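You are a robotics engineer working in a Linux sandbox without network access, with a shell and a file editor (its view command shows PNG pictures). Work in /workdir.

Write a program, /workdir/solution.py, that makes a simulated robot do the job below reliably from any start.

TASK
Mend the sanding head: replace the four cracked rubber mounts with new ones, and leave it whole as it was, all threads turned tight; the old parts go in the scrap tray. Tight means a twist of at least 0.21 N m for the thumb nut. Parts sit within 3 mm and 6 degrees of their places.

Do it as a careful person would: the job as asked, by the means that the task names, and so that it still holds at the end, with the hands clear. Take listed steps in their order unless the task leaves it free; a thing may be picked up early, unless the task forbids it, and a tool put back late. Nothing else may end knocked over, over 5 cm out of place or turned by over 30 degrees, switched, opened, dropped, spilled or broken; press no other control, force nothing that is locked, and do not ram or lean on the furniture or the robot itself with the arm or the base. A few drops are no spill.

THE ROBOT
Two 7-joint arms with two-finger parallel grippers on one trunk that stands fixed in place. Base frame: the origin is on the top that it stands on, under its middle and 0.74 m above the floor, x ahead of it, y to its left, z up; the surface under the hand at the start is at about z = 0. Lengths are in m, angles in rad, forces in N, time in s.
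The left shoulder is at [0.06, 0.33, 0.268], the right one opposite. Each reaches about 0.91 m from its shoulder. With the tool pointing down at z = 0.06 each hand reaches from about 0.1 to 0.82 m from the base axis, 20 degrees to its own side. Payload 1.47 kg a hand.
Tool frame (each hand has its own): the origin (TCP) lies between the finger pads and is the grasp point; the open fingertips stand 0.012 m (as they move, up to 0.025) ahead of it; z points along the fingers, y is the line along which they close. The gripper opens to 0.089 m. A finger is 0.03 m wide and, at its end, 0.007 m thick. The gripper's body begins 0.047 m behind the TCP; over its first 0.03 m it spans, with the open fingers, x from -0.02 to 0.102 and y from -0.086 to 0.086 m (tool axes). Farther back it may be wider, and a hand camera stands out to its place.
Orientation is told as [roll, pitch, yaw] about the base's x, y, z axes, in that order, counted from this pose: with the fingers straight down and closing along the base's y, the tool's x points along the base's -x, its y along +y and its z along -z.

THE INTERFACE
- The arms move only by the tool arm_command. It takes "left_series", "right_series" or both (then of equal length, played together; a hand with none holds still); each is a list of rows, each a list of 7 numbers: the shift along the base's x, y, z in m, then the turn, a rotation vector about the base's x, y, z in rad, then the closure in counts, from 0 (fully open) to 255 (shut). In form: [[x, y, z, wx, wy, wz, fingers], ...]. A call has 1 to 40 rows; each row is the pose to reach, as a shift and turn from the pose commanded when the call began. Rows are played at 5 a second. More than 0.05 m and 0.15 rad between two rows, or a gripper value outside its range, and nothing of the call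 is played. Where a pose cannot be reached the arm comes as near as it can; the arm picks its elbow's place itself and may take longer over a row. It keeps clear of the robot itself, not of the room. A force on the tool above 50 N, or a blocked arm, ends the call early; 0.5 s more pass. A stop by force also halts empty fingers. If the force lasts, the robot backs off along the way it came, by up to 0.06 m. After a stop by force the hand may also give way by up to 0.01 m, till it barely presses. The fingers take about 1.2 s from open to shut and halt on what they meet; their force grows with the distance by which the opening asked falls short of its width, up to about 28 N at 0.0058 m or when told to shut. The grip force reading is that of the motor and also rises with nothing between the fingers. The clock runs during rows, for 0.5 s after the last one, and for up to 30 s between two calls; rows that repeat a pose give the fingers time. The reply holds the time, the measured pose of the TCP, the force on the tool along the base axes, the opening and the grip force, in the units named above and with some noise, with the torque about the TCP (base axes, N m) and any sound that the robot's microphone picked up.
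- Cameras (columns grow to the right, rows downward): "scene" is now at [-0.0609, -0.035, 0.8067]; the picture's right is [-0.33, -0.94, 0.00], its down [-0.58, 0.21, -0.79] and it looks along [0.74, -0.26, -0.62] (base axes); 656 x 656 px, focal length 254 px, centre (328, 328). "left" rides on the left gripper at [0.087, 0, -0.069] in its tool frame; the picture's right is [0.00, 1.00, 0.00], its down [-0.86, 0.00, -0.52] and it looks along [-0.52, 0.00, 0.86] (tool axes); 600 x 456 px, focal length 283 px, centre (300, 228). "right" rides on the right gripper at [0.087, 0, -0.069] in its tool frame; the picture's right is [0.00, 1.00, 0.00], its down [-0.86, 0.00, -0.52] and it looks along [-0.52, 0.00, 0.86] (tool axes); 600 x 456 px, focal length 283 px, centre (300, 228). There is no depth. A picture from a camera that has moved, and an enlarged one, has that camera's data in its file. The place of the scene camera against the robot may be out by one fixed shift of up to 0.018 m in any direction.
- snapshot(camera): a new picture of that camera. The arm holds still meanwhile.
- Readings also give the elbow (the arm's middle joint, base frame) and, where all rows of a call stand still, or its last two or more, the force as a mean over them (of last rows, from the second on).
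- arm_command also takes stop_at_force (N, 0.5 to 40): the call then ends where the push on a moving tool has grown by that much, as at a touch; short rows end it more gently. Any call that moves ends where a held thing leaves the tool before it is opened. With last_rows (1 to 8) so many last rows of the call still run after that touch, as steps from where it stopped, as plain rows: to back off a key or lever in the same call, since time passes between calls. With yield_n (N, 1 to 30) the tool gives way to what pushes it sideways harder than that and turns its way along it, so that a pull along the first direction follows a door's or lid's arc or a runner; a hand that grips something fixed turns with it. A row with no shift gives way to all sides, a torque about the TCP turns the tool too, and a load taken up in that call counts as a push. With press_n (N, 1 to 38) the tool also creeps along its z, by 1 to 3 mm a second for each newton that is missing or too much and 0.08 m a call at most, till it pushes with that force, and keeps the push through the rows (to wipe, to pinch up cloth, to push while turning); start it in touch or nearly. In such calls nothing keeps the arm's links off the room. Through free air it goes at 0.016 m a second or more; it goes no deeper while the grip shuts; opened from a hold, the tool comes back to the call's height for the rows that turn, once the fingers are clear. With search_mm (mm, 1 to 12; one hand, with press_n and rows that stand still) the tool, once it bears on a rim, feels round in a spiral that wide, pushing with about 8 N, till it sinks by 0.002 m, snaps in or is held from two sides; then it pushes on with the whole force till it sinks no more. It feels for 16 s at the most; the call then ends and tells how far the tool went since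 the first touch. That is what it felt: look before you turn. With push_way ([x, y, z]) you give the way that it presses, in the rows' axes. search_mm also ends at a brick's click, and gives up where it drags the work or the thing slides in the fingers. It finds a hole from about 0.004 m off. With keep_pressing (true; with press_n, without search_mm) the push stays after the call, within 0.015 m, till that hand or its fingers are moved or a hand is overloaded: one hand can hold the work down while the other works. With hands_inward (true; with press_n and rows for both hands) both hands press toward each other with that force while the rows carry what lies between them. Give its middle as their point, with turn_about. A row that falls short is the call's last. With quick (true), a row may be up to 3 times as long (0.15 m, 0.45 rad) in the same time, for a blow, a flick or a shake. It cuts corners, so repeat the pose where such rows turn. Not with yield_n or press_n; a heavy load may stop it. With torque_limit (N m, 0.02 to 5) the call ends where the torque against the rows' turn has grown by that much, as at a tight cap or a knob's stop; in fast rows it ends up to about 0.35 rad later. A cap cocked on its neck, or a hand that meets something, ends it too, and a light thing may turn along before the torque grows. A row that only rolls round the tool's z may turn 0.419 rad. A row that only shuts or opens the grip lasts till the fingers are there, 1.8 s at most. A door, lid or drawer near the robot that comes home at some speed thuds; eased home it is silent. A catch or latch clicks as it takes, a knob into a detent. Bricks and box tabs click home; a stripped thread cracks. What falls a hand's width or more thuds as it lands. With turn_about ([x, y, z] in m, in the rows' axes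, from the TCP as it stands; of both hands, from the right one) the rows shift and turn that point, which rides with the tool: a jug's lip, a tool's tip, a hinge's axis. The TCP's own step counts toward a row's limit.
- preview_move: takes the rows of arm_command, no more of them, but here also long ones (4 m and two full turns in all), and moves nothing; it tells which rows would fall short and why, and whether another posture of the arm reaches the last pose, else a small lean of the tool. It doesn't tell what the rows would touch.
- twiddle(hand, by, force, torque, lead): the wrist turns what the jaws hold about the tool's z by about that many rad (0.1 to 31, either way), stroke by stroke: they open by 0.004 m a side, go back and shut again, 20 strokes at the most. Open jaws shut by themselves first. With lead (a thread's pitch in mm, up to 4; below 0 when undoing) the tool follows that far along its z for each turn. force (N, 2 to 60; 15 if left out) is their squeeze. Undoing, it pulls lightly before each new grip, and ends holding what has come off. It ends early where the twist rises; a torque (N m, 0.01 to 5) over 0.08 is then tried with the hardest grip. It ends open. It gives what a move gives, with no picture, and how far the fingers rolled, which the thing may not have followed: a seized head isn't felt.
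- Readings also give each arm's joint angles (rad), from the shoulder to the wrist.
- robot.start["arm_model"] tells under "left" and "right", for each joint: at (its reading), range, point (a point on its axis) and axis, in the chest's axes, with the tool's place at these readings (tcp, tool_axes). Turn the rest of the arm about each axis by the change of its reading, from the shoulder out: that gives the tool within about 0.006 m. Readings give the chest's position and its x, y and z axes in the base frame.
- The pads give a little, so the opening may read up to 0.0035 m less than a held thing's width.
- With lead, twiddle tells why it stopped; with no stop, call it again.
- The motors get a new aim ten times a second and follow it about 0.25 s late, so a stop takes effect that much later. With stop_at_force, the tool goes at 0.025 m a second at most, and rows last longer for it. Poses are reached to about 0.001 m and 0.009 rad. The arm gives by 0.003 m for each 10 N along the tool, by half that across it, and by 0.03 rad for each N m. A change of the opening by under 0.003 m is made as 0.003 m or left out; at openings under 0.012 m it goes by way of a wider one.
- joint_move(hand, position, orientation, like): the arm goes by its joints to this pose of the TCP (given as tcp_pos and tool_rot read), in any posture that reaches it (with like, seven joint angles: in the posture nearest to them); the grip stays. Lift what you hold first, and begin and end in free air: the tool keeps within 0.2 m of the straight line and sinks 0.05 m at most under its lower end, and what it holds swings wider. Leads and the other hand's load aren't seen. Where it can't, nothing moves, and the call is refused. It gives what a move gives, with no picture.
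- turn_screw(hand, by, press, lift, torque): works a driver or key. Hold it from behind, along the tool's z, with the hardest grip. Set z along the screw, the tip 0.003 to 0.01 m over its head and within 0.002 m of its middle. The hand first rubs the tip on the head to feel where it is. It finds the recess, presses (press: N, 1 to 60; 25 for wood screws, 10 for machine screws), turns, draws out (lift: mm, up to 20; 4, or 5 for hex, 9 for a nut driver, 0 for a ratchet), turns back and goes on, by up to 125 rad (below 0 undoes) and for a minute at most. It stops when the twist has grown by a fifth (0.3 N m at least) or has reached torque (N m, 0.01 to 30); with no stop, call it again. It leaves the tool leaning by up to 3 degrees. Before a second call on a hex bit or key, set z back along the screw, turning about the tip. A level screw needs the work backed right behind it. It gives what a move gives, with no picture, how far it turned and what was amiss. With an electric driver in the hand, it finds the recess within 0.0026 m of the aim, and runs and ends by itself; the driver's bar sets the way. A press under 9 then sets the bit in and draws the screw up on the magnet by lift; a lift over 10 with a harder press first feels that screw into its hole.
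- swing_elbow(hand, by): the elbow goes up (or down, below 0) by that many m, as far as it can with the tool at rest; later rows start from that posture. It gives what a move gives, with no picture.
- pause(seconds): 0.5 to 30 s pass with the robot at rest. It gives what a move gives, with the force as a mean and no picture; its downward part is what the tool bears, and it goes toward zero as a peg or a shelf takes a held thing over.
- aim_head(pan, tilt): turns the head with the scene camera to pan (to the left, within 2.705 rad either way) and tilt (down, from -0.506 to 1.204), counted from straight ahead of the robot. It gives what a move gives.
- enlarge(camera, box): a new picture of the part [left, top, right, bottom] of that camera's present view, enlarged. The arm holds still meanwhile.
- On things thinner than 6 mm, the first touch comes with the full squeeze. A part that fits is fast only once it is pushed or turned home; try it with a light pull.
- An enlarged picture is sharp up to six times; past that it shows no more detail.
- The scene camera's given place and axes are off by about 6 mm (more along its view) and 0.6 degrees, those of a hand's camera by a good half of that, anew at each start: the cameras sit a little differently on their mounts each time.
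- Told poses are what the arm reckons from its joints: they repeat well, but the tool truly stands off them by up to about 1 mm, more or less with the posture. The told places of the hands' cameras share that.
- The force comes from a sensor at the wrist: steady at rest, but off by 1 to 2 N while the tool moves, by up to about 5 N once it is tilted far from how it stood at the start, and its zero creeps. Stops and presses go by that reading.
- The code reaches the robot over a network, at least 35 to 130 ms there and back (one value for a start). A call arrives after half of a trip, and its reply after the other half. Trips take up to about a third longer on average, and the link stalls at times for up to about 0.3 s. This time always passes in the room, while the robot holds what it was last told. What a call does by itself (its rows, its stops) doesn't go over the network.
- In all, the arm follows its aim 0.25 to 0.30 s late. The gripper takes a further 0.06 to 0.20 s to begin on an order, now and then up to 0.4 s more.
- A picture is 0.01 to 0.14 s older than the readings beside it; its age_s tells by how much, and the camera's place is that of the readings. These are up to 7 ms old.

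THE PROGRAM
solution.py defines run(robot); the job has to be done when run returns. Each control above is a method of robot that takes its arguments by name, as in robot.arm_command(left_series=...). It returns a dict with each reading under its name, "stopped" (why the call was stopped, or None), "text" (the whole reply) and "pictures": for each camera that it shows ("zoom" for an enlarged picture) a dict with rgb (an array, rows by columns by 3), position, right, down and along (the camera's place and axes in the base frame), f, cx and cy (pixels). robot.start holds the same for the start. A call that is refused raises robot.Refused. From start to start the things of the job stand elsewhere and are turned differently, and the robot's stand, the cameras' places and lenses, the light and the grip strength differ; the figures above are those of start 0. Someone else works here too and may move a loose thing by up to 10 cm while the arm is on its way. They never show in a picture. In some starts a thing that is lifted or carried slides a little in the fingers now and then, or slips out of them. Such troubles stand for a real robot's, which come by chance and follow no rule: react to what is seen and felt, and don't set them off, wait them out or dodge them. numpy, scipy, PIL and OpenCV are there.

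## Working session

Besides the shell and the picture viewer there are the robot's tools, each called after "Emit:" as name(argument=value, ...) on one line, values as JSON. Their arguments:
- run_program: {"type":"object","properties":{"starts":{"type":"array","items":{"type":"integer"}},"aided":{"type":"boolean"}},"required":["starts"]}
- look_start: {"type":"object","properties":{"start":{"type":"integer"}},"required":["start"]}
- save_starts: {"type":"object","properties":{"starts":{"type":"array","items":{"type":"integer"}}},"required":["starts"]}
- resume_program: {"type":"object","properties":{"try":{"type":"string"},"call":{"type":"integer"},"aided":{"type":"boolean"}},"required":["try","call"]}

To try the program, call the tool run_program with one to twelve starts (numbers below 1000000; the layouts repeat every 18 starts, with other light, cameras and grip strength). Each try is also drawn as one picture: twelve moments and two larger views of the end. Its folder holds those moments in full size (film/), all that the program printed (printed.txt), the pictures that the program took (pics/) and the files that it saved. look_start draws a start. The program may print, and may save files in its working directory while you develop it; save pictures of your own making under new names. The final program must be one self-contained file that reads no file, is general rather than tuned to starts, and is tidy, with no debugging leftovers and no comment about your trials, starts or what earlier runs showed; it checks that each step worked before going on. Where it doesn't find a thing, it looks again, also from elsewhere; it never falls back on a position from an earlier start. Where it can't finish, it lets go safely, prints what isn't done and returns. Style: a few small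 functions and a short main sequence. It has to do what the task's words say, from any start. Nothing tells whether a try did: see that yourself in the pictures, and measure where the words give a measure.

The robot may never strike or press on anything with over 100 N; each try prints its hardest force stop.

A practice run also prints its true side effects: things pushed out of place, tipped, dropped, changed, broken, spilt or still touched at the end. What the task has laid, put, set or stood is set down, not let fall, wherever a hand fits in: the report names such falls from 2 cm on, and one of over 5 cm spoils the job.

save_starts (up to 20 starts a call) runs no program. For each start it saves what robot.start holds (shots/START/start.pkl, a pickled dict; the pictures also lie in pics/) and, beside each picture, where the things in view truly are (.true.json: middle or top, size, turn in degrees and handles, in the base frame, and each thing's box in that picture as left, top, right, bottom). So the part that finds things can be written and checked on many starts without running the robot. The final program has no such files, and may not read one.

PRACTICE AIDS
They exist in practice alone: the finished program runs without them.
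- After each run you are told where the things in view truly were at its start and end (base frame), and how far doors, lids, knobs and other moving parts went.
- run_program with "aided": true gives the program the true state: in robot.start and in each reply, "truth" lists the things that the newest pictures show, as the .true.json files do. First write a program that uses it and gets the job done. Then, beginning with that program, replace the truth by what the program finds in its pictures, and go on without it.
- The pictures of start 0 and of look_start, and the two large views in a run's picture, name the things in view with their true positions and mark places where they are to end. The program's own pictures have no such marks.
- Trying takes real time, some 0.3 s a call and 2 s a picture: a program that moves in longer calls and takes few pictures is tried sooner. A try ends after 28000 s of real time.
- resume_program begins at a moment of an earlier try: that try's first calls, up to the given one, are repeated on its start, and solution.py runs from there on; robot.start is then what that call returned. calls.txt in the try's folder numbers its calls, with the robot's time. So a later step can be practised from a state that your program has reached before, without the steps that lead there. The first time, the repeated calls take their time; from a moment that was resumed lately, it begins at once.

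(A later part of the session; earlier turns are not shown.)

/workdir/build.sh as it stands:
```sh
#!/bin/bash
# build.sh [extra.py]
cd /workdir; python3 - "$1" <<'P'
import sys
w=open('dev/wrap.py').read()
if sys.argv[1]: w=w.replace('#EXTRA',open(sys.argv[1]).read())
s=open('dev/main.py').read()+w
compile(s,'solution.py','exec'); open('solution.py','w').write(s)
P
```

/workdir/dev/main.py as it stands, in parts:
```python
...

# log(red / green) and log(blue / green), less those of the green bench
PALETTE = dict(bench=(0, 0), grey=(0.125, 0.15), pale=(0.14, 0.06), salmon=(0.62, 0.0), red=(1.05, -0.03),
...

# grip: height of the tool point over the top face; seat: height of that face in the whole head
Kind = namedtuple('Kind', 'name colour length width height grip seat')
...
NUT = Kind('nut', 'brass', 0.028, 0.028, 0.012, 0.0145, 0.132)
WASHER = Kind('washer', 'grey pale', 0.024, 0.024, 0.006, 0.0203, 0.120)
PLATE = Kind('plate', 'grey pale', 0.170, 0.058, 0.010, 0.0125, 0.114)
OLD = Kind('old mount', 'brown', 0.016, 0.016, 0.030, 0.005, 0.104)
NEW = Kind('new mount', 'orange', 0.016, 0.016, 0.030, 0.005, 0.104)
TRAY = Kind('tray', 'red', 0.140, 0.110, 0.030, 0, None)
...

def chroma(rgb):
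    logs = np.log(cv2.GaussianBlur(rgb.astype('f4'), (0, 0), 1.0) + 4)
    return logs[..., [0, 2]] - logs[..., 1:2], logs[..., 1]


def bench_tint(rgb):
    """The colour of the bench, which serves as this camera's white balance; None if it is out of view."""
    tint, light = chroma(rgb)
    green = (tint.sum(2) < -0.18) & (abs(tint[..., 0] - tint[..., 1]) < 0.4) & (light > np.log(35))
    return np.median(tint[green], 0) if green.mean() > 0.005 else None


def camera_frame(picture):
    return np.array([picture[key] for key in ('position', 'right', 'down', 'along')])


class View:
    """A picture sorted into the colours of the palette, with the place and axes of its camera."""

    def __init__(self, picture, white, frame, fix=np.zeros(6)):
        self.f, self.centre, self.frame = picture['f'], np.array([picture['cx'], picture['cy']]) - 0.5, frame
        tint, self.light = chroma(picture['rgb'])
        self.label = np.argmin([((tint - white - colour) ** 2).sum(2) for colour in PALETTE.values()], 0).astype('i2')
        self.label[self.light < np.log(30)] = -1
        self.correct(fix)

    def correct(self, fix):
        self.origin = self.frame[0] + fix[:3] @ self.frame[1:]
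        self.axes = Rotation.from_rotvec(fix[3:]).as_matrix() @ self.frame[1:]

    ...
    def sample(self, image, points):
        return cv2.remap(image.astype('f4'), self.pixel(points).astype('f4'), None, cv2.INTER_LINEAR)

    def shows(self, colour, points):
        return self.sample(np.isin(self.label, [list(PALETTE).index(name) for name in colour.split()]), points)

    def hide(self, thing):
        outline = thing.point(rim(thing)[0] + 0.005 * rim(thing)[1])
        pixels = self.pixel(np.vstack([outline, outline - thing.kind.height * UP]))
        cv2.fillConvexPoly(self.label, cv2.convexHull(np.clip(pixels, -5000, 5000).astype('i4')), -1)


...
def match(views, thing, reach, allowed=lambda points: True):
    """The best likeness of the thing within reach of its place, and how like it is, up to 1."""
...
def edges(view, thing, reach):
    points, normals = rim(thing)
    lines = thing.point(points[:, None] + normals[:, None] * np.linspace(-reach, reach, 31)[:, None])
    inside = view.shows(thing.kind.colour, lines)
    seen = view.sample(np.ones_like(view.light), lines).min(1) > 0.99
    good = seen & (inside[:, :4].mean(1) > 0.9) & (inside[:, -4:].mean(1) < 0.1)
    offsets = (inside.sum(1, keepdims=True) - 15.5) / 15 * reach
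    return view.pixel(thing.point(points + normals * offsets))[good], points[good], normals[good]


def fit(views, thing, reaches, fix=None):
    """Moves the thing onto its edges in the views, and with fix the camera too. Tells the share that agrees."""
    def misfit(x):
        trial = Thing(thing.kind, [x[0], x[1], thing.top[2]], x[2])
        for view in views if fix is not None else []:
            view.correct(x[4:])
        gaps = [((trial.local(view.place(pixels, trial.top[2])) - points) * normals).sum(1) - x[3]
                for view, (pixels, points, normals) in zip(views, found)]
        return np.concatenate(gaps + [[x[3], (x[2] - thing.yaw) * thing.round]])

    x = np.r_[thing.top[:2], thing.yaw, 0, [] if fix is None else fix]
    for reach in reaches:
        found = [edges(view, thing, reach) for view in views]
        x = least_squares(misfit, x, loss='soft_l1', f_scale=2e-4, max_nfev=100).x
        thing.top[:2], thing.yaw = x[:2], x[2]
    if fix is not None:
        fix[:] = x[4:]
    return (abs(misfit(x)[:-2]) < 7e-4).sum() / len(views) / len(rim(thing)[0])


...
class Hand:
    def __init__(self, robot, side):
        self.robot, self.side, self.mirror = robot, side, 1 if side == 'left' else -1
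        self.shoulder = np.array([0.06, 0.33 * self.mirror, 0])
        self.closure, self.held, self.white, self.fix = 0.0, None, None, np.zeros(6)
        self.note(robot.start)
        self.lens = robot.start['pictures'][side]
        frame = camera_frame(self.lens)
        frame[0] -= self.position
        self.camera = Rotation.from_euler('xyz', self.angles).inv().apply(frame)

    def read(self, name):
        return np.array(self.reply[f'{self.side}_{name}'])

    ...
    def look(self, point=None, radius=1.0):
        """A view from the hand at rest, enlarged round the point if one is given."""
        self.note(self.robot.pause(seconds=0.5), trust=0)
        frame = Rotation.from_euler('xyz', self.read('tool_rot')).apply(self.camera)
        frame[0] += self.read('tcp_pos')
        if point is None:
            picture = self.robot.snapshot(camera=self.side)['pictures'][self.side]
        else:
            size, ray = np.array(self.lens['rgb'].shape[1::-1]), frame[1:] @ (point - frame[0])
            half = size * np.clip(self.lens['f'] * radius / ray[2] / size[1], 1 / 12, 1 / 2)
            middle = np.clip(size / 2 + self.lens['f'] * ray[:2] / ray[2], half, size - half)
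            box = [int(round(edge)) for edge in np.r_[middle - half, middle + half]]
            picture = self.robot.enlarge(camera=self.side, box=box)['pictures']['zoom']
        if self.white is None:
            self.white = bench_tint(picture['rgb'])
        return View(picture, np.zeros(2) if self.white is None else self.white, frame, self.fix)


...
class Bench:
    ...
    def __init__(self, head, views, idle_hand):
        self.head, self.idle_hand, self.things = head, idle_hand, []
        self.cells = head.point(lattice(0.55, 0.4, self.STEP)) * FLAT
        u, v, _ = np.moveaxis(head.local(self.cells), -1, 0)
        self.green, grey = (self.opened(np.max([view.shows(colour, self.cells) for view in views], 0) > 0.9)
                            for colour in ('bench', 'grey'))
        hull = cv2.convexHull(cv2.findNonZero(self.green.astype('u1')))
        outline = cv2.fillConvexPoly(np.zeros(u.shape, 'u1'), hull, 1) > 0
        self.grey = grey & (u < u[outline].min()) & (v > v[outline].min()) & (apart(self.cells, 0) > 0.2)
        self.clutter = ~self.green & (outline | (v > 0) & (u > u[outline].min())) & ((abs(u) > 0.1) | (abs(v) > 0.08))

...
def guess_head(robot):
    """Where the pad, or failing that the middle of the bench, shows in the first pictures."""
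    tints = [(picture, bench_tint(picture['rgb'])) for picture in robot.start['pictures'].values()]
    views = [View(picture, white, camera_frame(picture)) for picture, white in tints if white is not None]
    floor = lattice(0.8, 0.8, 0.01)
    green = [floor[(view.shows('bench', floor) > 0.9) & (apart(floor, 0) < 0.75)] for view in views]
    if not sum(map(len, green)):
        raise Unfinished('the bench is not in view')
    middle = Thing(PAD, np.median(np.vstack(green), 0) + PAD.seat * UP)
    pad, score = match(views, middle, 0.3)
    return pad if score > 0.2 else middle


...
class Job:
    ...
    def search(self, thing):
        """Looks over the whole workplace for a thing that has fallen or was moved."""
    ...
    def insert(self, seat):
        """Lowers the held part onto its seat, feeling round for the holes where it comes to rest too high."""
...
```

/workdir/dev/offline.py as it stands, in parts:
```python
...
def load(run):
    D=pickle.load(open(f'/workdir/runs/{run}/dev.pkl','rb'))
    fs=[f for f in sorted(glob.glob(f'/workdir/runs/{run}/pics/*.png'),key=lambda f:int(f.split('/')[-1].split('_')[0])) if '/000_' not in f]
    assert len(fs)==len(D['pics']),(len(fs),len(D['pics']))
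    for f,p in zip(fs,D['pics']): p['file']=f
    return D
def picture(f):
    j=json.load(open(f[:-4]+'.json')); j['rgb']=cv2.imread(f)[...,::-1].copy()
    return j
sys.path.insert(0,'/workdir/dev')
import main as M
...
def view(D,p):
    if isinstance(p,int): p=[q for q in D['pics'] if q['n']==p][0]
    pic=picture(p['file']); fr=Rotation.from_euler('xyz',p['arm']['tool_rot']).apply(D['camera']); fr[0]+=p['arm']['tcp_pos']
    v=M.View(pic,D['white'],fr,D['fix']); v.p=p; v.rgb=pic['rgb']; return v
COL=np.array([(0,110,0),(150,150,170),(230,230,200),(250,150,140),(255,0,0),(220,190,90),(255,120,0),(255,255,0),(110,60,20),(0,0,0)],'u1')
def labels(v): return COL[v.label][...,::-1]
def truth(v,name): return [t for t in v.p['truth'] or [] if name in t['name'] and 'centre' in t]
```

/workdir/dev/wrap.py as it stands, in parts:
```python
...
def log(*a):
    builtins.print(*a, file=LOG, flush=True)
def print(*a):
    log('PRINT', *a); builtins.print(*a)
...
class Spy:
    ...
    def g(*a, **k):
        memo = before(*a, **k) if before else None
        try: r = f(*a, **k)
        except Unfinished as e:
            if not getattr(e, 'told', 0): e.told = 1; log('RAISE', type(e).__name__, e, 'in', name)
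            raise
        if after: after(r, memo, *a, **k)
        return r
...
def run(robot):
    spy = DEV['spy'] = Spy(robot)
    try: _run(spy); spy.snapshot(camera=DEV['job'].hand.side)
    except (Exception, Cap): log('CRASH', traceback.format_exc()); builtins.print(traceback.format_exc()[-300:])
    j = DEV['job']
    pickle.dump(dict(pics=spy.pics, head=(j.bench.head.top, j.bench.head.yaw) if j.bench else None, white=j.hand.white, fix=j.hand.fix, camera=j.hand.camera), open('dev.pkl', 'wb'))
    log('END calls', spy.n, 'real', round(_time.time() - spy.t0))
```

View /tmp/m.png

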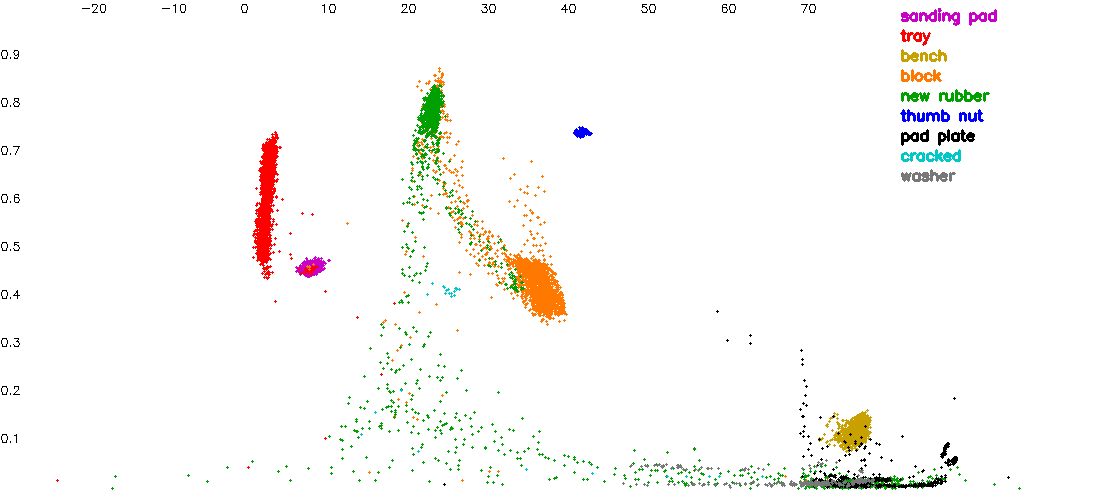

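```bash
cd /workdir; cat > /tmp/ed.py <<'E'
def edit(pairs, f='/workdir/dev/main.py'):
    s = open(f).read()
    for a, b in pairs:
        if isinstance(a, tuple):
            i = s.index(a[0]); j = s.index(a[1], i); s = s[:i] + b + s[j:]
        else:
            assert s.count(a) >= 1, a
            s = s.replace(a, b)
    open(f, 'w').write(s)
E
cp /tmp/ed.py dev/ed.py; python3 - <<'E'
import sys; sys.path.insert(0,'/workdir/dev')
from ed import edit
edit([(("# log(red / green)","# grip: height"),'''# Ranges of hue in degrees, and of saturation, and the least brightness as a share of the green bench's
COLOURS = dict(red=(-12, 6.2, 0.35, 1, 0.25), salmon=(5.2, 15, 0.3, 0.56, 0.7), rubber=(14, 29.5, 0.28, 1, 0.3),
               wood=(29.5, 52, 0.25, 0.6, 0.6), brass=(35, 54, 0.58, 1, 0.4), green=(90, 165, 0.07, 0.3, 0.35),
               grey=(-60, 300, 0, 0.07, 0.65), slate=(175, 290, 0, 0.2, 0.65))
BENCH_GREEN = np.array([0.878, 1, 0.896])

'''),
("'grey pale'","'grey slate'"),("'brown'","'rubber'"),("'orange'","'rubber'"),
(("def chroma(rgb)","def camera_frame"),'''def smoothed(picture):
    return cv2.GaussianBlur(picture['rgb'].astype('f4'), (0, 0), 1.0) + 4


def white_balance(picture):
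    """The gains that give the bench its true green; None if it is out of view."""
    rgb = smoothed(picture)
    red, blue = np.log(rgb[..., 0] / rgb[..., 1]), np.log(rgb[..., 2] / rgb[..., 1])
    bench = rgb[(red + blue < -0.18) & (abs(red - blue) < 0.4) & (rgb[..., 1] > 35)]
    return BENCH_GREEN / np.median(bench / bench[:, 1:2], 0) / np.median(bench[:, 1]) if len(bench) > 1500 else None


'''),
("A picture sorted into the colours of the palette, with","A picture as hue, saturation and brightness, with"),
(("        tint, self.light = chroma","        self.correct(fix)"),'''        self.hsv = cv2.cvtColor((smoothed(picture) * gains).astype('f4'), cv2.COLOR_RGB2HSV)
        self.hsv[..., 0] = (self.hsv[..., 0] + 60) % 360 - 60
        self.visible = np.ones(self.hsv.shape[:2], 'u1')
'''),
("picture, white, frame, fix=","picture, gains, frame, fix="),
(("        return self.sample(np.isin","    def hide"),'''        masks = [cv2.inRange(self.hsv, (hue, dull, dark), (last_hue, vivid, 99))
                 for hue, last_hue, dull, vivid, dark in map(COLOURS.get, colour.split())]
        return self.sample(np.any(masks, 0) * self.visible, points)

'''),
("cv2.fillConvexPoly(self.label, cv2.convexHull(np.clip(pixels, -5000, 5000).astype('i4')), -1)","cv2.fillConvexPoly(self.visible, cv2.convexHull(np.clip(pixels, -5000, 5000).astype('i4')), 0)"),
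("np.ones_like(view.light)","view.visible"),
("        return np.concatenate(gaps + [[x[3], (x[2] - thing.yaw) * thing.round]])","        return np.concatenate(gaps + [x[3:4], 0.05 * (x[:3] - [*thing.top[:2], thing.yaw]) * [1, 1, 0.1]])"),
("misfit(x)[:-2]","misfit(x)[:-4]"),
("self.white, self.fix = 0.0","self.gains, self.fix = 0.0"),
('''        if self.white is None:
            self.white = bench_tint(picture['rgb'])
        return View(picture, np.zeros(2) if self.white is None else self.white, frame, self.fix)''','''        if self.gains is None:
            self.gains = white_balance(picture)
        return View(picture, 0 if self.gains is None else self.gains, frame, self.fix)'''),
("for colour in ('bench', 'grey'))","for colour in ('green', 'grey slate'))"),
('''    tints = [(picture, bench_tint(picture['rgb'])) for picture in robot.start['pictures'].values()]
    views = [View(picture, white, camera_frame(picture)) for picture, white in tints if white is not None]''','''    views = [View(picture, gains, camera_frame(picture)) for picture in robot.start['pictures'].values()
             if (gains := white_balance(picture)) is not None]'''),
("view.shows('bench', floor)","view.shows('green', floor)"),
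])
edit([("white=j.hand.white","gains=j.hand.gains")],'/workdir/dev/wrap.py')
edit([("v=M.View(pic,D['white'],fr,D['fix'])","v=M.View(pic,D.setdefault('gains',M.white_balance(picture(D['pics'][0]['file']))),fr,D['fix'])"),
("D['camera']","D.get('camera',CAM)"),
(("COL=np","def truth"),'''CAM=np.array([[-0.087,0,0.0693],[0,1,0],[0.856,0,0.517],[0.517,0,-0.856]])*[[1],[-1],[-1],[1]]
COL=dict(green=(0,110,0),grey=(200,200,200),slate=(150,150,190),salmon=(250,150,140),red=(255,0,0),wood=(220,190,90),rubber=(255,120,0),brass=(255,255,0))
def labels(v):
    o=np.zeros(v.hsv.shape,'u1')
    for n,c in COL.items():
        h,H,s,S,d=M.COLOURS[n]; o[cv2.inRange(v.hsv,(h,s,d),(H,S,99))>0]=c
    return o[...,::-1]
''')],'/workdir/dev/offline.py')
E
cat > /tmp/t.py <<'E'
import sys; sys.path.insert(0,'/workdir/dev')
from offline import *
import types
print(load('016_start13')['camera'].round(3).tolist())
for s in range(18):
    st=pickle.load(open(f'shots/{s}/start.pkl','rb')); g=M.guess_head(types.SimpleNamespace(start=st))
    t=[t for f in glob.glob(f'shots/{s}/pics/*.true.json') for t in json.load(open(f))['things'] if t['name'] in('sanding pad','pad plate')]
    print(s,(g.top[:2]-t[0]['centre'][:2]).round(2) if t else g.top, end='; ')
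a=[]
for run,ks in (('016_start13',(0,5,6,8)),('016_start10',(0,2,6,-1)),('013_start0',(12,18,22,-6))):
    D=load(run); a.append(np.hstack([labels(view(D,D['pics'][k])) for k in ks]))
cv2.imwrite('/tmp/m.png',cv2.resize(np.vstack(a),None,fx=.65,fy=.65,interpolation=cv2.INTER_AREA))
E
python3 /tmp/t.py
```

```text
[[-0.086, 0.001, 0.07], [-0.001, 1.0, 0.002], [0.856, -0.0, 0.517], [0.517, 0.002, -0.856]]
0 [-0.  0.]; 1 [ 0.   -0.01]; 2 [-0.01 -0.01]; 3 [-0. -0.]; 4 [-0.01  0.01]; 5 [0.15 0.05]; 6 [-0.01 -0.  ]; 7 [-0. -0.]; 8 [-0.    0.01]; 9 [-0.  0.]; 10 [ 0.   -0.01]; 11 [0.01 0.  ]; 12 [0.01 0.01]; 13 [ 0.01 -0.02]; 14 [0.   0.01]; 15 [-0.01  0.  ]; 16 [-0. -0.]; 17 [-0.01  0.01]; 
```

View /tmp/m.png

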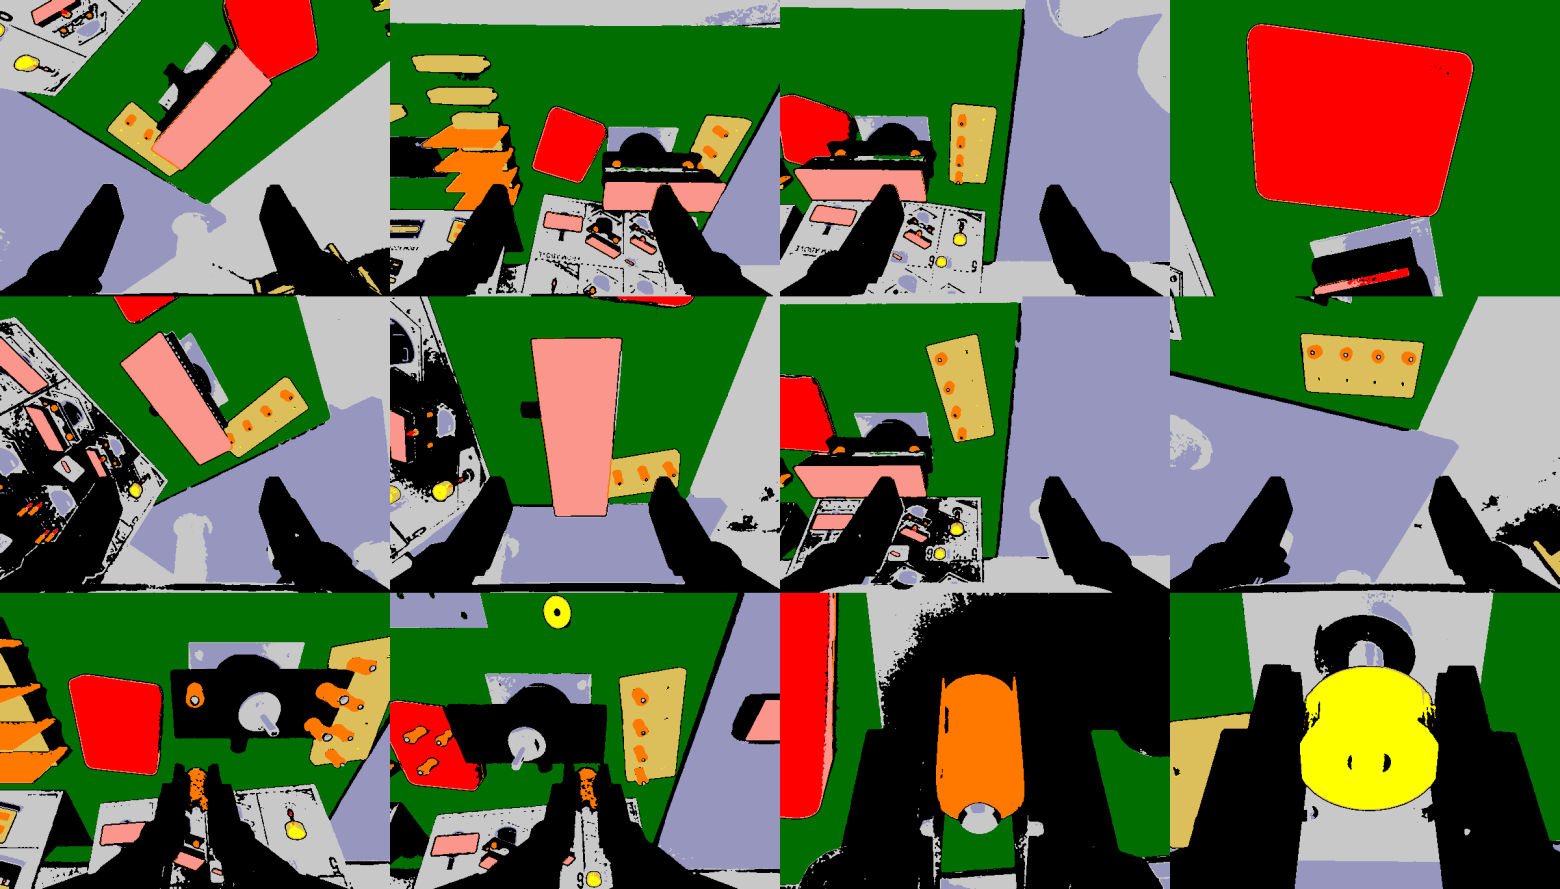

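```bash
cd /workdir; sed -i 's/\*\[\[1\],\[-1\],\[-1\],\[1\]\]//' dev/offline.py; sed -i "s/for colour in ('green', 'grey slate'))/for colour in ('green', 'slate'))/" dev/main.py; ./build.sh; cat > ev.py <<'E'
"""ev.py runprefix [-v]: unusual events per run"""
import sys,re,glob,numpy as np
verbose='-v' in sys.argv
for d in sorted((d for a in sys.argv[1].split(',') for d in glob.glob(f'runs/{a}*')),key=lambda d:(d[5:8],int(d.split('start')[1]))):
    out=[]; n='0'; searches=0; errs=[]; homes=[]; step=''; t=''
    for l in open(d+'/log.txt'):
        l=l.rstrip()
        if l.startswith('      T'): continue
        m=re.match(r'  (\d+) ',l)
        if m:
            n=m.group(1); searches+='search_mm' in l
            mm=re.search(r't=(\S+)',l); t=mm.group(1) if mm else t
            m=re.search(r'\[["\'].*\]$',l)
            if not m: continue
            msgs=[x[:110] for x in eval(m.group(0)) if not re.search('changed by as much|fingers rolled|strokes|heard: (pop|snap)$|went since|it sank|come off its|torque asked for|elbow',x)]
            if msgs: out.append(f"{n} [{step}] "+re.search(r'w=\S+',l).group(0)+' '+'; '.join(msgs))
            continue
        w=l.split() or ['']
        if w[0] in ('pick','insert','set_down'): step=l; continue
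        if w[0] in('spot','head'):
            m=re.search(r'err \[([^\]]*)\]',l); e=np.linalg.norm(np.array(m.group(1).split(),float)) if m else 0; errs.append(e)
            m=re.search(r'moved (\S+)',l); sc=re.search(r'score (\S+)',l); sh=re.search(r'share (\S+)',l)
            if e<2.0 and (not m or float(m.group(1))<(25 if int(n)<50 else 9 if 'new' in l else 4)) and (not sc or float(sc.group(1))>0.55) and float(sh.group(1))>0.55 and not verbose: continue
        elif w[0]=='release':
            if abs(float(w[-1]))<(2.2 if w[1]!='nut' else 4.5) and not verbose: continue
        elif w[0]=='home':
            homes.append(float(w[-1]))
            if abs(homes[-1])<1.6 and not verbose: continue
        elif w[0] in('spares','park') and not verbose: continue
        elif w[0]=='END': out.insert(0,l+f' t={t} searches {searches} homes {len(homes)} err mean %.1f'%np.mean(errs or [0])); continue
        out.append(f'{n} '+l[:150])
    print('==',d[5:],*out[:1]); 
    for o in out[1:int(sys.argv[2]) if len(sys.argv)>2 and sys.argv[2].isdigit() else 12]: print('   ',o)
E
```

```text
(no output)
```

Emit:
run_program(starts=[19,20,21,24,25,28,33,18,22,26,31,35], aided=true)

```text
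start 19: the program ran to its end; ended at 1029 s after 409 calls; force stops 0; side effects: none; picture: runs/017_start19/film.png
truly, at the start (base frame, m): new rubber mount middle [0.467, 0.289, 0.028], turned 52.0 degrees; new rubber mount middle [0.432, 0.317, 0.028], turned 52.0 degrees; new rubber mount middle [0.396, 0.345, 0.028], turned 52.0 degrees; new rubber mount middle [0.361, 0.372, 0.028], turned 52.0 degrees; pad plate middle [0.484, 0.435, 0.109], turned 45.0 degrees; sanding pad middle [0.484, 0.435, 0.124], turned 45.0 degrees; cracked rubber mount middle [0.453, 0.378, 0.092], turned 45.0 degrees; cracked rubber mount middle [0.428, 0.404, 0.092], turned 45.0 degrees; cracked rubber mount middle [0.541, 0.466, 0.092], turned 45.0 degrees; scrap tray top [0.656, 0.525, 0.004], turned 38.0 degrees; leaflet middle [0.371, 0.578, 0.133], turned 46.0 degrees; spares block middle [0.401, 0.315, 0.008], turned 52.0 degrees
truly, at the end (base frame, m): new rubber mount middle [0.428, 0.404, 0.092], turned -104.0 degrees; pad plate middle [0.484, 0.435, 0.109], turned 45.0 degrees; sanding pad middle [0.314, 0.103, 0.017], turned 45.0 degrees; spares block middle [0.401, 0.315, 0.008], turned 52.0 degrees
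Stopped: the pad was not found. Not done: put together

start 20: the program ran to its end; ended at 951 s after 385 calls; force stops 0; side effects: none; picture: runs/017_start20/film.png
truly, at the start (base frame, m): new rubber mount middle [0.54, 0.275, 0.028], turned 61.0 degrees; new rubber mount middle [0.501, 0.297, 0.028], turned 61.0 degrees; new rubber mount middle [0.462, 0.319, 0.028], turned 61.0 degrees; new rubber mount middle [0.422, 0.341, 0.028], turned 61.0 degrees; pad plate middle [0.484, 0.435, 0.109], turned 45.0 degrees; sanding pad middle [0.484, 0.435, 0.124], turned 45.0 degrees; cracked rubber mount middle [0.453, 0.378, 0.092], turned 45.0 degrees; cracked rubber mount middle [0.428, 0.404, 0.092], turned 45.0 degrees; cracked rubber mount middle [0.515, 0.492, 0.092], turned 45.0 degrees; scrap tray top [0.588, 0.56, 0.004], turned -82.0 degrees; leaflet middle [0.287, 0.706, 0.133], turned 38.0 degrees; leaflet middle [-0.006, 0.459, 0.811], turned 45.0 degrees
truly, at the end (base frame, m): new rubber mount middle [0.428, 0.403, 0.092], turned 46.0 degrees; pad plate middle [0.485, 0.435, 0.109], turned 45.0 degrees; sanding pad middle [0.313, 0.104, 0.017], turned 45.0 degrees; spares block middle [0.472, 0.291, 0.008], turned 61.0 degrees
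Stopped: the pad was not found. Not done: put together

start 21: the program ran to its end; ended at 108 s after 73 calls; force stops 0; side effects: none; picture: runs/017_start21/film.png
truly, at the start (base frame, m): new rubber mount middle [0.46, 0.228, 0.028], turned 34.0 degrees; new rubber mount middle [0.435, 0.265, 0.028], turned 34.0 degrees; new rubber mount middle [0.409, 0.303, 0.028], turned 34.0 degrees; new rubber mount middle [0.384, 0.34, 0.028], turned 34.0 degrees; pad plate middle [0.484, 0.435, 0.109], turned 45.0 degrees; sanding pad middle [0.484, 0.435, 0.124], turned 45.0 degrees; cracked rubber mount middle [0.453, 0.378, 0.092], turned 45.0 degrees; cracked rubber mount middle [0.428, 0.404, 0.092], turned 45.0 degrees; cracked rubber mount middle [0.541, 0.466, 0.092], turned 45.0 degrees; cracked rubber mount middle [0.515, 0.492, 0.092], turned 45.0 degrees; scrap tray top [0.6, 0.567, 0.004], turned 54.0 degrees; leaflet middle [0.301, 0.653, 0.133], turned 38.0 degrees; leaflet middle [-0.006, 0.459, 0.811], turned 45.0 degrees
truly, at the end (base frame, m): new rubber mount middle [0.459, 0.228, 0.028], turned 38.0 degrees; new rubber mount middle [0.435, 0.266, 0.028], turned 21.0 degrees; new rubber mount middle [0.409, 0.303, 0.028], turned 34.0 degrees; new rubber mount middle [0.384, 0.34, 0.028], turned 34.0 degrees; pad plate middle [0.484, 0.435, 0.109], turned 45.0 degrees; thick washer middle [0.484, 0.435, 0.117], turned 45.0 degrees; thumb nut middle [0.484, 0.435, 0.126], turned 45.0 degrees; sanding pad middle [0.359, 0.259, 0.029], turned -54.0 degrees; cracked rubber mount middle [0.453, 0.378, 0.092], turned 45.0 degrees; cracked rubber mount middle [0.428, 0.404, 0.092], turned 45.0 degrees; cracked rubber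 mount middle [0.541, 0.466, 0.092], turned 45.0 degrees; cracked rubber mount middle [0.515, 0.492, 0.092], turned 45.0 degrees; scrap tray top [0.6, 0.567, 0.004], turned 54.0 degrees; scrap tray middle [0.6, 0.567, 0.015], turned 54.0 degrees; walnut panel middle [0.647, 0.732, 0.047], turned 45.0 degrees; panel rack middle [0.7, 0.679, 0.012], turned 45.0 degrees
Stopped: the pad was not found. Not done: take apart, scrap old mounts, fit new mounts, put together

start 24: the program ran to its end; ended at 1097 s after 468 calls; force stops 0; side effects: none; picture: runs/017_start24/film.png
truly, at the start (base frame, m): new rubber mount middle [0.495, 0.246, 0.028], turned 46.0 degrees; new rubber mount middle [0.463, 0.277, 0.028], turned 46.0 degrees; new rubber mount middle [0.43, 0.308, 0.028], turned 46.0 degrees; new rubber mount middle [0.398, 0.339, 0.028], turned 46.0 degrees; pad plate middle [0.484, 0.435, 0.109], turned 45.0 degrees; sanding pad middle [0.484, 0.435, 0.124], turned 45.0 degrees; cracked rubber mount middle [0.453, 0.378, 0.092], turned 45.0 degrees; cracked rubber mount middle [0.428, 0.404, 0.092], turned 45.0 degrees; cracked rubber mount middle [0.541, 0.466, 0.092], turned 45.0 degrees; scrap tray top [0.634, 0.426, 0.004], turned -22.0 degrees; spares block middle [0.433, 0.278, 0.008], turned 46.0 degrees
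truly, at the end (base frame, m): new rubber mount middle [0.453, 0.379, 0.092], turned 120.0 degrees; new rubber mount middle [0.428, 0.403, 0.092], turned -119.0 degrees; pad plate middle [0.484, 0.435, 0.109], turned 45.0 degrees; sanding pad middle [0.312, 0.106, 0.017], turned 46.0 degrees; spares block middle [0.432, 0.279, 0.008], turned 46.0 degrees
Stopped: the pad was not found. Not done: put together

start 25: the program ran to its end; ended at 981 s after 404 calls; force stops 0; side effects: orbit pad is still touched; picture: runs/017_start25/film.png
truly, at the start (base frame, m): new rubber mount middle [0.492, 0.23, 0.028], turned 48.0 degrees; new rubber mount middle [0.458, 0.26, 0.028], turned 48.0 degrees; new rubber mount middle [0.425, 0.29, 0.028], turned 48.0 degrees; new rubber mount middle [0.391, 0.32, 0.028], turned 48.0 degrees; pad plate middle [0.484, 0.435, 0.109], turned 45.0 degrees; sanding pad middle [0.484, 0.435, 0.124], turned 45.0 degrees; cracked rubber mount middle [0.453, 0.378, 0.092], turned 45.0 degrees; cracked rubber mount middle [0.428, 0.404, 0.092], turned 45.0 degrees; cracked rubber mount middle [0.515, 0.492, 0.092], turned 45.0 degrees; scrap tray top [0.554, 0.579, 0.004], turned -98.0 degrees; leaflet middle [0.273, 0.698, 0.133], turned 40.0 degrees; leaflet middle [-0.006, 0.459, 0.811], turned 45.0 degrees
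truly, at the end (base frame, m): new rubber mount middle [0.428, 0.403, 0.092], turned -120.0 degrees; new rubber mount middle [0.453, 0.378, 0.092], turned 135.0 degrees; pad plate middle [0.485, 0.435, 0.109], turned 45.0 degrees; sanding pad middle [0.316, 0.169, 0.234], turned -45.0 degrees; cracked rubber mount middle [0.521, 0.563, 0.022], turned -15.0 degrees; cracked rubber mount middle [0.527, 0.603, 0.022], turned 30.0 degrees; cracked rubber mount middle [0.586, 0.594, 0.022], turned 0.0 degrees; scrap tray top [0.554, 0.579, 0.004], turned -98.0 degrees; spares block middle [0.428, 0.261, 0.008], turned 48.0 degrees
Stopped: the pad is not in the fingers. Not done: put together

start 28: the program ran to its end; ended at 1060 s after 416 calls; force stops 0; side effects: orbit pad is still touched; picture: runs/017_start28/film.png
truly, at the start (base frame, m): new rubber mount middle [0.513, 0.248, 0.028], turned 56.0 degrees; new rubber mount middle [0.475, 0.273, 0.028], turned 56.0 degrees; new rubber mount middle [0.438, 0.298, 0.028], turned 56.0 degrees; new rubber mount middle [0.4, 0.323, 0.028], turned 56.0 degrees; pad plate middle [0.484, 0.435, 0.109], turned 45.0 degrees; sanding pad middle [0.484, 0.435, 0.124], turned 45.0 degrees; cracked rubber mount middle [0.453, 0.378, 0.092], turned 45.0 degrees; cracked rubber mount middle [0.428, 0.404, 0.092], turned 45.0 degrees; scrap tray top [0.65, 0.52, 0.004], turned 39.0 degrees; leaflet middle [0.314, 0.652, 0.133], turned 45.0 degrees; spares block middle [0.445, 0.269, 0.008], turned 56.0 degrees; scrap tray middle [0.65, 0.52, 0.015], turned 39.0 degrees; walnut panel middle [0.682, 0.697, 0.047], turned 45.0 degrees; walnut panel middle [0.647, 0.732, 0.047], turned 45.0 degrees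; walnut panel middle [0.718, 0.661, 0.047], turned 45.0 degrees
truly, at the end (base frame, m): new rubber mount middle [0.454, 0.378, 0.092], turned 153.0 degrees; new rubber mount middle [0.428, 0.404, 0.092], turned -118.0 degrees; pad plate middle [0.484, 0.435, 0.109], turned 45.0 degrees; sanding pad middle [0.271, 0.211, 0.234], turned -46.0 degrees; spares block middle [0.445, 0.269, 0.008], turned 56.0 degrees
Stopped: the pad is not in the fingers. Not done: put together

start 33: the program ran to its end; ended at 101 s after 69 calls; force stops 0; side effects: none; picture: runs/017_start33/film.png
truly, at the start (base frame, m): new rubber mount middle [0.541, 0.259, 0.028], turned 67.0 degrees; new rubber mount middle [0.5, 0.276, 0.028], turned 67.0 degrees; new rubber mount middle [0.458, 0.294, 0.028], turned 67.0 degrees; new rubber mount middle [0.417, 0.311, 0.028], turned 67.0 degrees; pad plate middle [0.484, 0.435, 0.109], turned 45.0 degrees; sanding pad middle [0.484, 0.435, 0.124], turned 45.0 degrees; cracked rubber mount middle [0.453, 0.378, 0.092], turned 45.0 degrees; cracked rubber mount middle [0.428, 0.404, 0.092], turned 45.0 degrees; cracked rubber mount middle [0.515, 0.492, 0.092], turned 45.0 degrees; scrap tray top [0.667, 0.485, 0.004], turned -42.0 degrees; leaflet middle [0.369, 0.593, 0.133], turned 41.0 degrees; spares block middle [0.471, 0.267, 0.008], turned 67.0 degrees; leaflet middle [-0.006, 0.459, 0.811], turned 45.0 degrees
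truly, at the end (base frame, m): new rubber mount middle [0.541, 0.259, 0.028], turned 67.0 degrees; new rubber mount middle [0.5, 0.276, 0.028], turned 67.0 degrees; new rubber mount middle [0.458, 0.294, 0.028], turned 67.0 degrees; new rubber mount middle [0.417, 0.311, 0.028], turned 67.0 degrees; pad plate middle [0.484, 0.435, 0.109], turned 45.0 degrees; thick washer middle [0.484, 0.435, 0.117], turned 45.0 degrees; thumb nut middle [0.484, 0.435, 0.126], turned 45.0 degrees; sanding pad middle [0.303, 0.139, 0.017], turned -4.0 degrees; cracked rubber mount middle [0.541, 0.466, 0.092], turned 45.0 degrees; scrap tray top [0.667, 0.485, 0.004], turned -42.0 degrees; scrap tray middle [0.667, 0.485, 0.015], turned -42.0 degrees; leaflet middle [0.369, 0.593, 0.133], turned 41.0 degrees; walnut panel middle [0.647, 0.732, 0.047], turned 45.0 degrees; panel rack middle [0.7, 0.679, 0.012], turned 45.0 degrees; spares block middle [0.471, 0.267, 0.008], turned 67.0 degrees
Stopped: the pad was not found. Not done: take apart, scrap old mounts, fit new mounts, put together

start 18: the program ran to its end; ended at 70 s after 53 calls; force stops 0; side effects: orbit pad is still touched; picture: runs/017_start18/film.png
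truly, at the start (base frame, m): new rubber mount middle [0.39, -0.343, 0.028], turned -35.0 degrees; new rubber mount middle [0.416, -0.307, 0.028], turned -35.0 degrees; new rubber mount middle [0.442, -0.27, 0.028], turned -35.0 degrees; new rubber mount middle [0.469, -0.233, 0.028], turned -35.0 degrees; pad plate middle [0.506, -0.414, 0.109], turned -45.0 degrees; sanding pad middle [0.506, -0.414, 0.124], turned -45.0 degrees; cracked rubber mount middle [0.449, -0.383, 0.092], turned -45.0 degrees; cracked rubber mount middle [0.474, -0.357, 0.092], turned -45.0 degrees; cracked rubber mount middle [0.537, -0.47, 0.092], turned -45.0 degrees; scrap tray top [0.667, -0.493, 0.004], turned 127.0 degrees; spares block middle [0.413, -0.277, 0.008], turned -35.0 degrees; leaflet middle [0.743, -0.223, 0.133], turned -38.0 degrees; scrap tray middle [0.667, -0.493, 0.015], turned 127.0 degrees; walnut panel middle [0.696, -0.682, 0.047], turned -45.0 degrees
truly, at the end (base frame, m): new rubber mount middle [0.39, -0.343, 0.028], turned -35.0 degrees; new rubber mount middle [0.416, -0.307, 0.028], turned -35.0 degrees; new rubber mount middle [0.442, -0.27, 0.028], turned -35.0 degrees; new rubber mount middle [0.469, -0.233, 0.028], turned -35.0 degrees; pad plate middle [0.506, -0.414, 0.109], turned -45.0 degrees; sanding pad middle [0.478, -0.167, 0.234], turned -45.0 degrees; cracked rubber mount middle [0.474, -0.357, 0.092], turned -45.0 degrees; scrap tray top [0.667, -0.493, 0.004], turned 127.0 degrees; spares block middle [0.413, -0.277, 0.008], turned -35.0 degrees; leaflet middle [0.743, -0.223, 0.133], turned -38.0 degrees; scrap tray middle [0.667, -0.493, 0.015], turned 127.0 degrees
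Stopped: the arm is blocked or out of reach. Not done: take apart, scrap old mounts, fit new mounts, put together

start 22: the program ran to its end; ended at 75 s after 56 calls; force stops 0; side effects: orbit pad is still touched; picture: runs/017_start22/film.png
truly, at the start (base frame, m): new rubber mount middle [0.274, -0.42, 0.028], turned -47.0 degrees; new rubber mount middle [0.307, -0.389, 0.028], turned -47.0 degrees; new rubber mount middle [0.339, -0.359, 0.028], turned -47.0 degrees; new rubber mount middle [0.372, -0.328, 0.028], turned -47.0 degrees; pad plate middle [0.506, -0.414, 0.109], turned -45.0 degrees; sanding pad middle [0.506, -0.414, 0.124], turned -45.0 degrees; cracked rubber mount middle [0.449, -0.383, 0.092], turned -45.0 degrees; cracked rubber mount middle [0.474, -0.357, 0.092], turned -45.0 degrees; cracked rubber mount middle [0.537, -0.47, 0.092], turned -45.0 degrees; cracked rubber mount middle [0.562, -0.445, 0.092], turned -45.0 degrees; scrap tray top [0.61, -0.56, 0.004], turned -40.0 degrees; leaflet middle [0.757, -0.207, 0.133], turned -49.0 degrees; spares block middle [0.309, -0.359, 0.008], turned -47.0 degrees; scrap tray middle [0.61, -0.56, 0.015], turned -40.0 degrees
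truly, at the end (base frame, m): new rubber mount middle [0.274, -0.42, 0.028], turned -47.0 degrees; new rubber mount middle [0.307, -0.389, 0.028], turned -47.0 degrees; new rubber mount middle [0.339, -0.359, 0.028], turned -47.0 degrees; new rubber mount middle [0.372, -0.328, 0.028], turned -47.0 degrees; pad plate middle [0.506, -0.414, 0.109], turned -45.0 degrees; thumb nut middle [0.506, -0.414, 0.126], turned -45.0 degrees; sanding pad middle [0.376, -0.156, 0.236], turned -45.0 degrees; cracked rubber mount middle [0.449, -0.383, 0.092], turned -45.0 degrees; cracked rubber mount middle [0.474, -0.357, 0.092], turned -45.0 degrees; cracked rubber mount middle [0.562, -0.445, 0.092], turned -45.0 degrees; scrap tray top [0.61, -0.56, 0.004], turned -40.0 degrees; spares block middle [0.309, -0.359, 0.008], turned -47.0 degrees; leaflet middle [0.757, -0.207, 0.133], turned -49.0 degrees
Stopped: the arm is blocked or out of reach. Not done: take apart, scrap old mounts, fit new mounts, put together

start 26: the program ran to its end; ended at 954 s after 396 calls; force stops 0; side effects: none; picture: runs/017_start26/film.png
truly, at the start (base frame, m): new rubber mount middle [0.378, -0.437, 0.028], turned -36.0 degrees; new rubber mount middle [0.404, -0.401, 0.028], turned -36.0 degrees; new rubber mount middle [0.431, -0.364, 0.028], turned -36.0 degrees; new rubber mount middle [0.457, -0.328, 0.028], turned -36.0 degrees; pad plate middle [0.541, -0.449, 0.109], turned -45.0 degrees; sanding pad middle [0.541, -0.449, 0.124], turned -45.0 degrees; scrap tray top [0.46, -0.563, 0.004], turned -124.0 degrees; spares block middle [0.401, -0.371, 0.008], turned -36.0 degrees; leaflet middle [0.699, -0.292, 0.133], turned -48.0 degrees; scrap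 tray middle [0.46, -0.563, 0.015], turned -124.0 degrees
truly, at the end (base frame, m): new rubber mount middle [0.484, -0.418, 0.092], turned 60.0 degrees; sanding pad middle [0.309, -0.136, 0.017], turned -45.0 degrees; cracked rubber mount middle [0.424, -0.562, 0.022], turned -30.0 degrees; cracked rubber mount middle [0.446, -0.529, 0.022], turned -30.0 degrees; scrap tray top [0.46, -0.563, 0.004], turned -124.0 degrees; spares block middle [0.401, -0.371, 0.008], turned -36.0 degrees; leaflet middle [0.699, -0.292, 0.133], turned -48.0 degrees
Stopped: the pad was not found. Not done: put together

start 31: the program ran to its end; ended at 83 s after 55 calls; force stops 0; side effects: orbit pad is still touched; picture: runs/017_start31/film.png
truly, at the start (base frame, m): new rubber mount middle [0.331, -0.321, 0.028], turned -50.0 degrees; new rubber mount middle [0.366, -0.292, 0.028], turned -50.0 degrees; new rubber mount middle [0.4, -0.263, 0.028], turned -50.0 degrees; new rubber mount middle [0.434, -0.233, 0.028], turned -50.0 degrees; pad plate middle [0.47, -0.378, 0.109], turned -45.0 degrees; sanding pad middle [0.47, -0.378, 0.124], turned -45.0 degrees; cracked rubber mount middle [0.414, -0.347, 0.092], turned -45.0 degrees; cracked rubber mount middle [0.439, -0.322, 0.092], turned -45.0 degrees; cracked rubber mount middle [0.501, -0.435, 0.092], turned -45.0 degrees; cracked rubber mount middle [0.527, -0.409, 0.092], turned -45.0 degrees; scrap tray top [0.569, -0.496, 0.004], turned 114.0 degrees; leaflet middle [0.683, -0.211, 0.133], turned -56.0 degrees; spares block middle [0.37, -0.262, 0.008], turned -50.0 degrees; scrap tray middle [0.569, -0.496, 0.015], turned 114.0 degrees
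truly, at the end (base frame, m): new rubber mount middle [0.331, -0.321, 0.028], turned -50.0 degrees; new rubber mount middle [0.366, -0.292, 0.028], turned -50.0 degrees; new rubber mount middle [0.4, -0.263, 0.028], turned -50.0 degrees; new rubber mount middle [0.434, -0.233, 0.028], turned -50.0 degrees; pad plate middle [0.47, -0.378, 0.109], turned -45.0 degrees; sanding pad middle [0.366, -0.139, 0.235], turned -45.0 degrees; cracked rubber mount middle [0.414, -0.347, 0.092], turned -45.0 degrees; cracked rubber mount middle [0.439, -0.322, 0.092], turned -45.0 degrees; cracked rubber mount middle [0.527, -0.409, 0.092], turned -45.0 degrees; spares block middle [0.37, -0.262, 0.008], turned -50.0 degrees; leaflet middle [0.683, -0.211, 0.133], turned -56.0 degrees
Stopped: the arm is blocked or out of reach. Not done: take apart, scrap old mounts, fit new mounts, put together

start 35: the program ran to its end; ended at 994 s after 407 calls; force stops 0; side effects: none; picture: runs/017_start35/film.png
truly, at the start (base frame, m): new rubber mount middle [0.342, -0.409, 0.028], turned -29.0 degrees; new rubber mount middle [0.364, -0.369, 0.028], turned -29.0 degrees; new rubber mount middle [0.386, -0.33, 0.028], turned -29.0 degrees; new rubber mount middle [0.407, -0.291, 0.028], turned -29.0 degrees; pad plate middle [0.506, -0.414, 0.109], turned -45.0 degrees; sanding pad middle [0.506, -0.414, 0.124], turned -45.0 degrees; cracked rubber mount middle [0.449, -0.383, 0.092], turned -45.0 degrees; cracked rubber mount middle [0.537, -0.47, 0.092], turned -45.0 degrees; scrap tray top [0.571, -0.571, 0.004], turned 29.0 degrees; spares block middle [0.357, -0.34, 0.008], turned -29.0 degrees; leaflet middle [0.733, -0.256, 0.133], turned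 -34.0 degrees; scrap tray middle [0.571, -0.571, 0.015], turned 29.0 degrees
truly, at the end (base frame, m): new rubber mount middle [0.448, -0.383, 0.092], turned 60.0 degrees; sanding pad middle [0.297, -0.12, 0.017], turned -45.0 degrees; cracked rubber mount middle [0.568, -0.606, 0.022], turned -60.0 degrees; cracked rubber mount middle [0.602, -0.588, 0.022], turned -60.0 degrees; scrap tray top [0.571, -0.571, 0.004], turned 29.0 degrees; spares block middle [0.357, -0.34, 0.008], turned -29.0 degrees; leaflet middle [0.733, -0.256, 0.133], turned -34.0 degrees
Stopped: the pad was not found. Not done: put together
```

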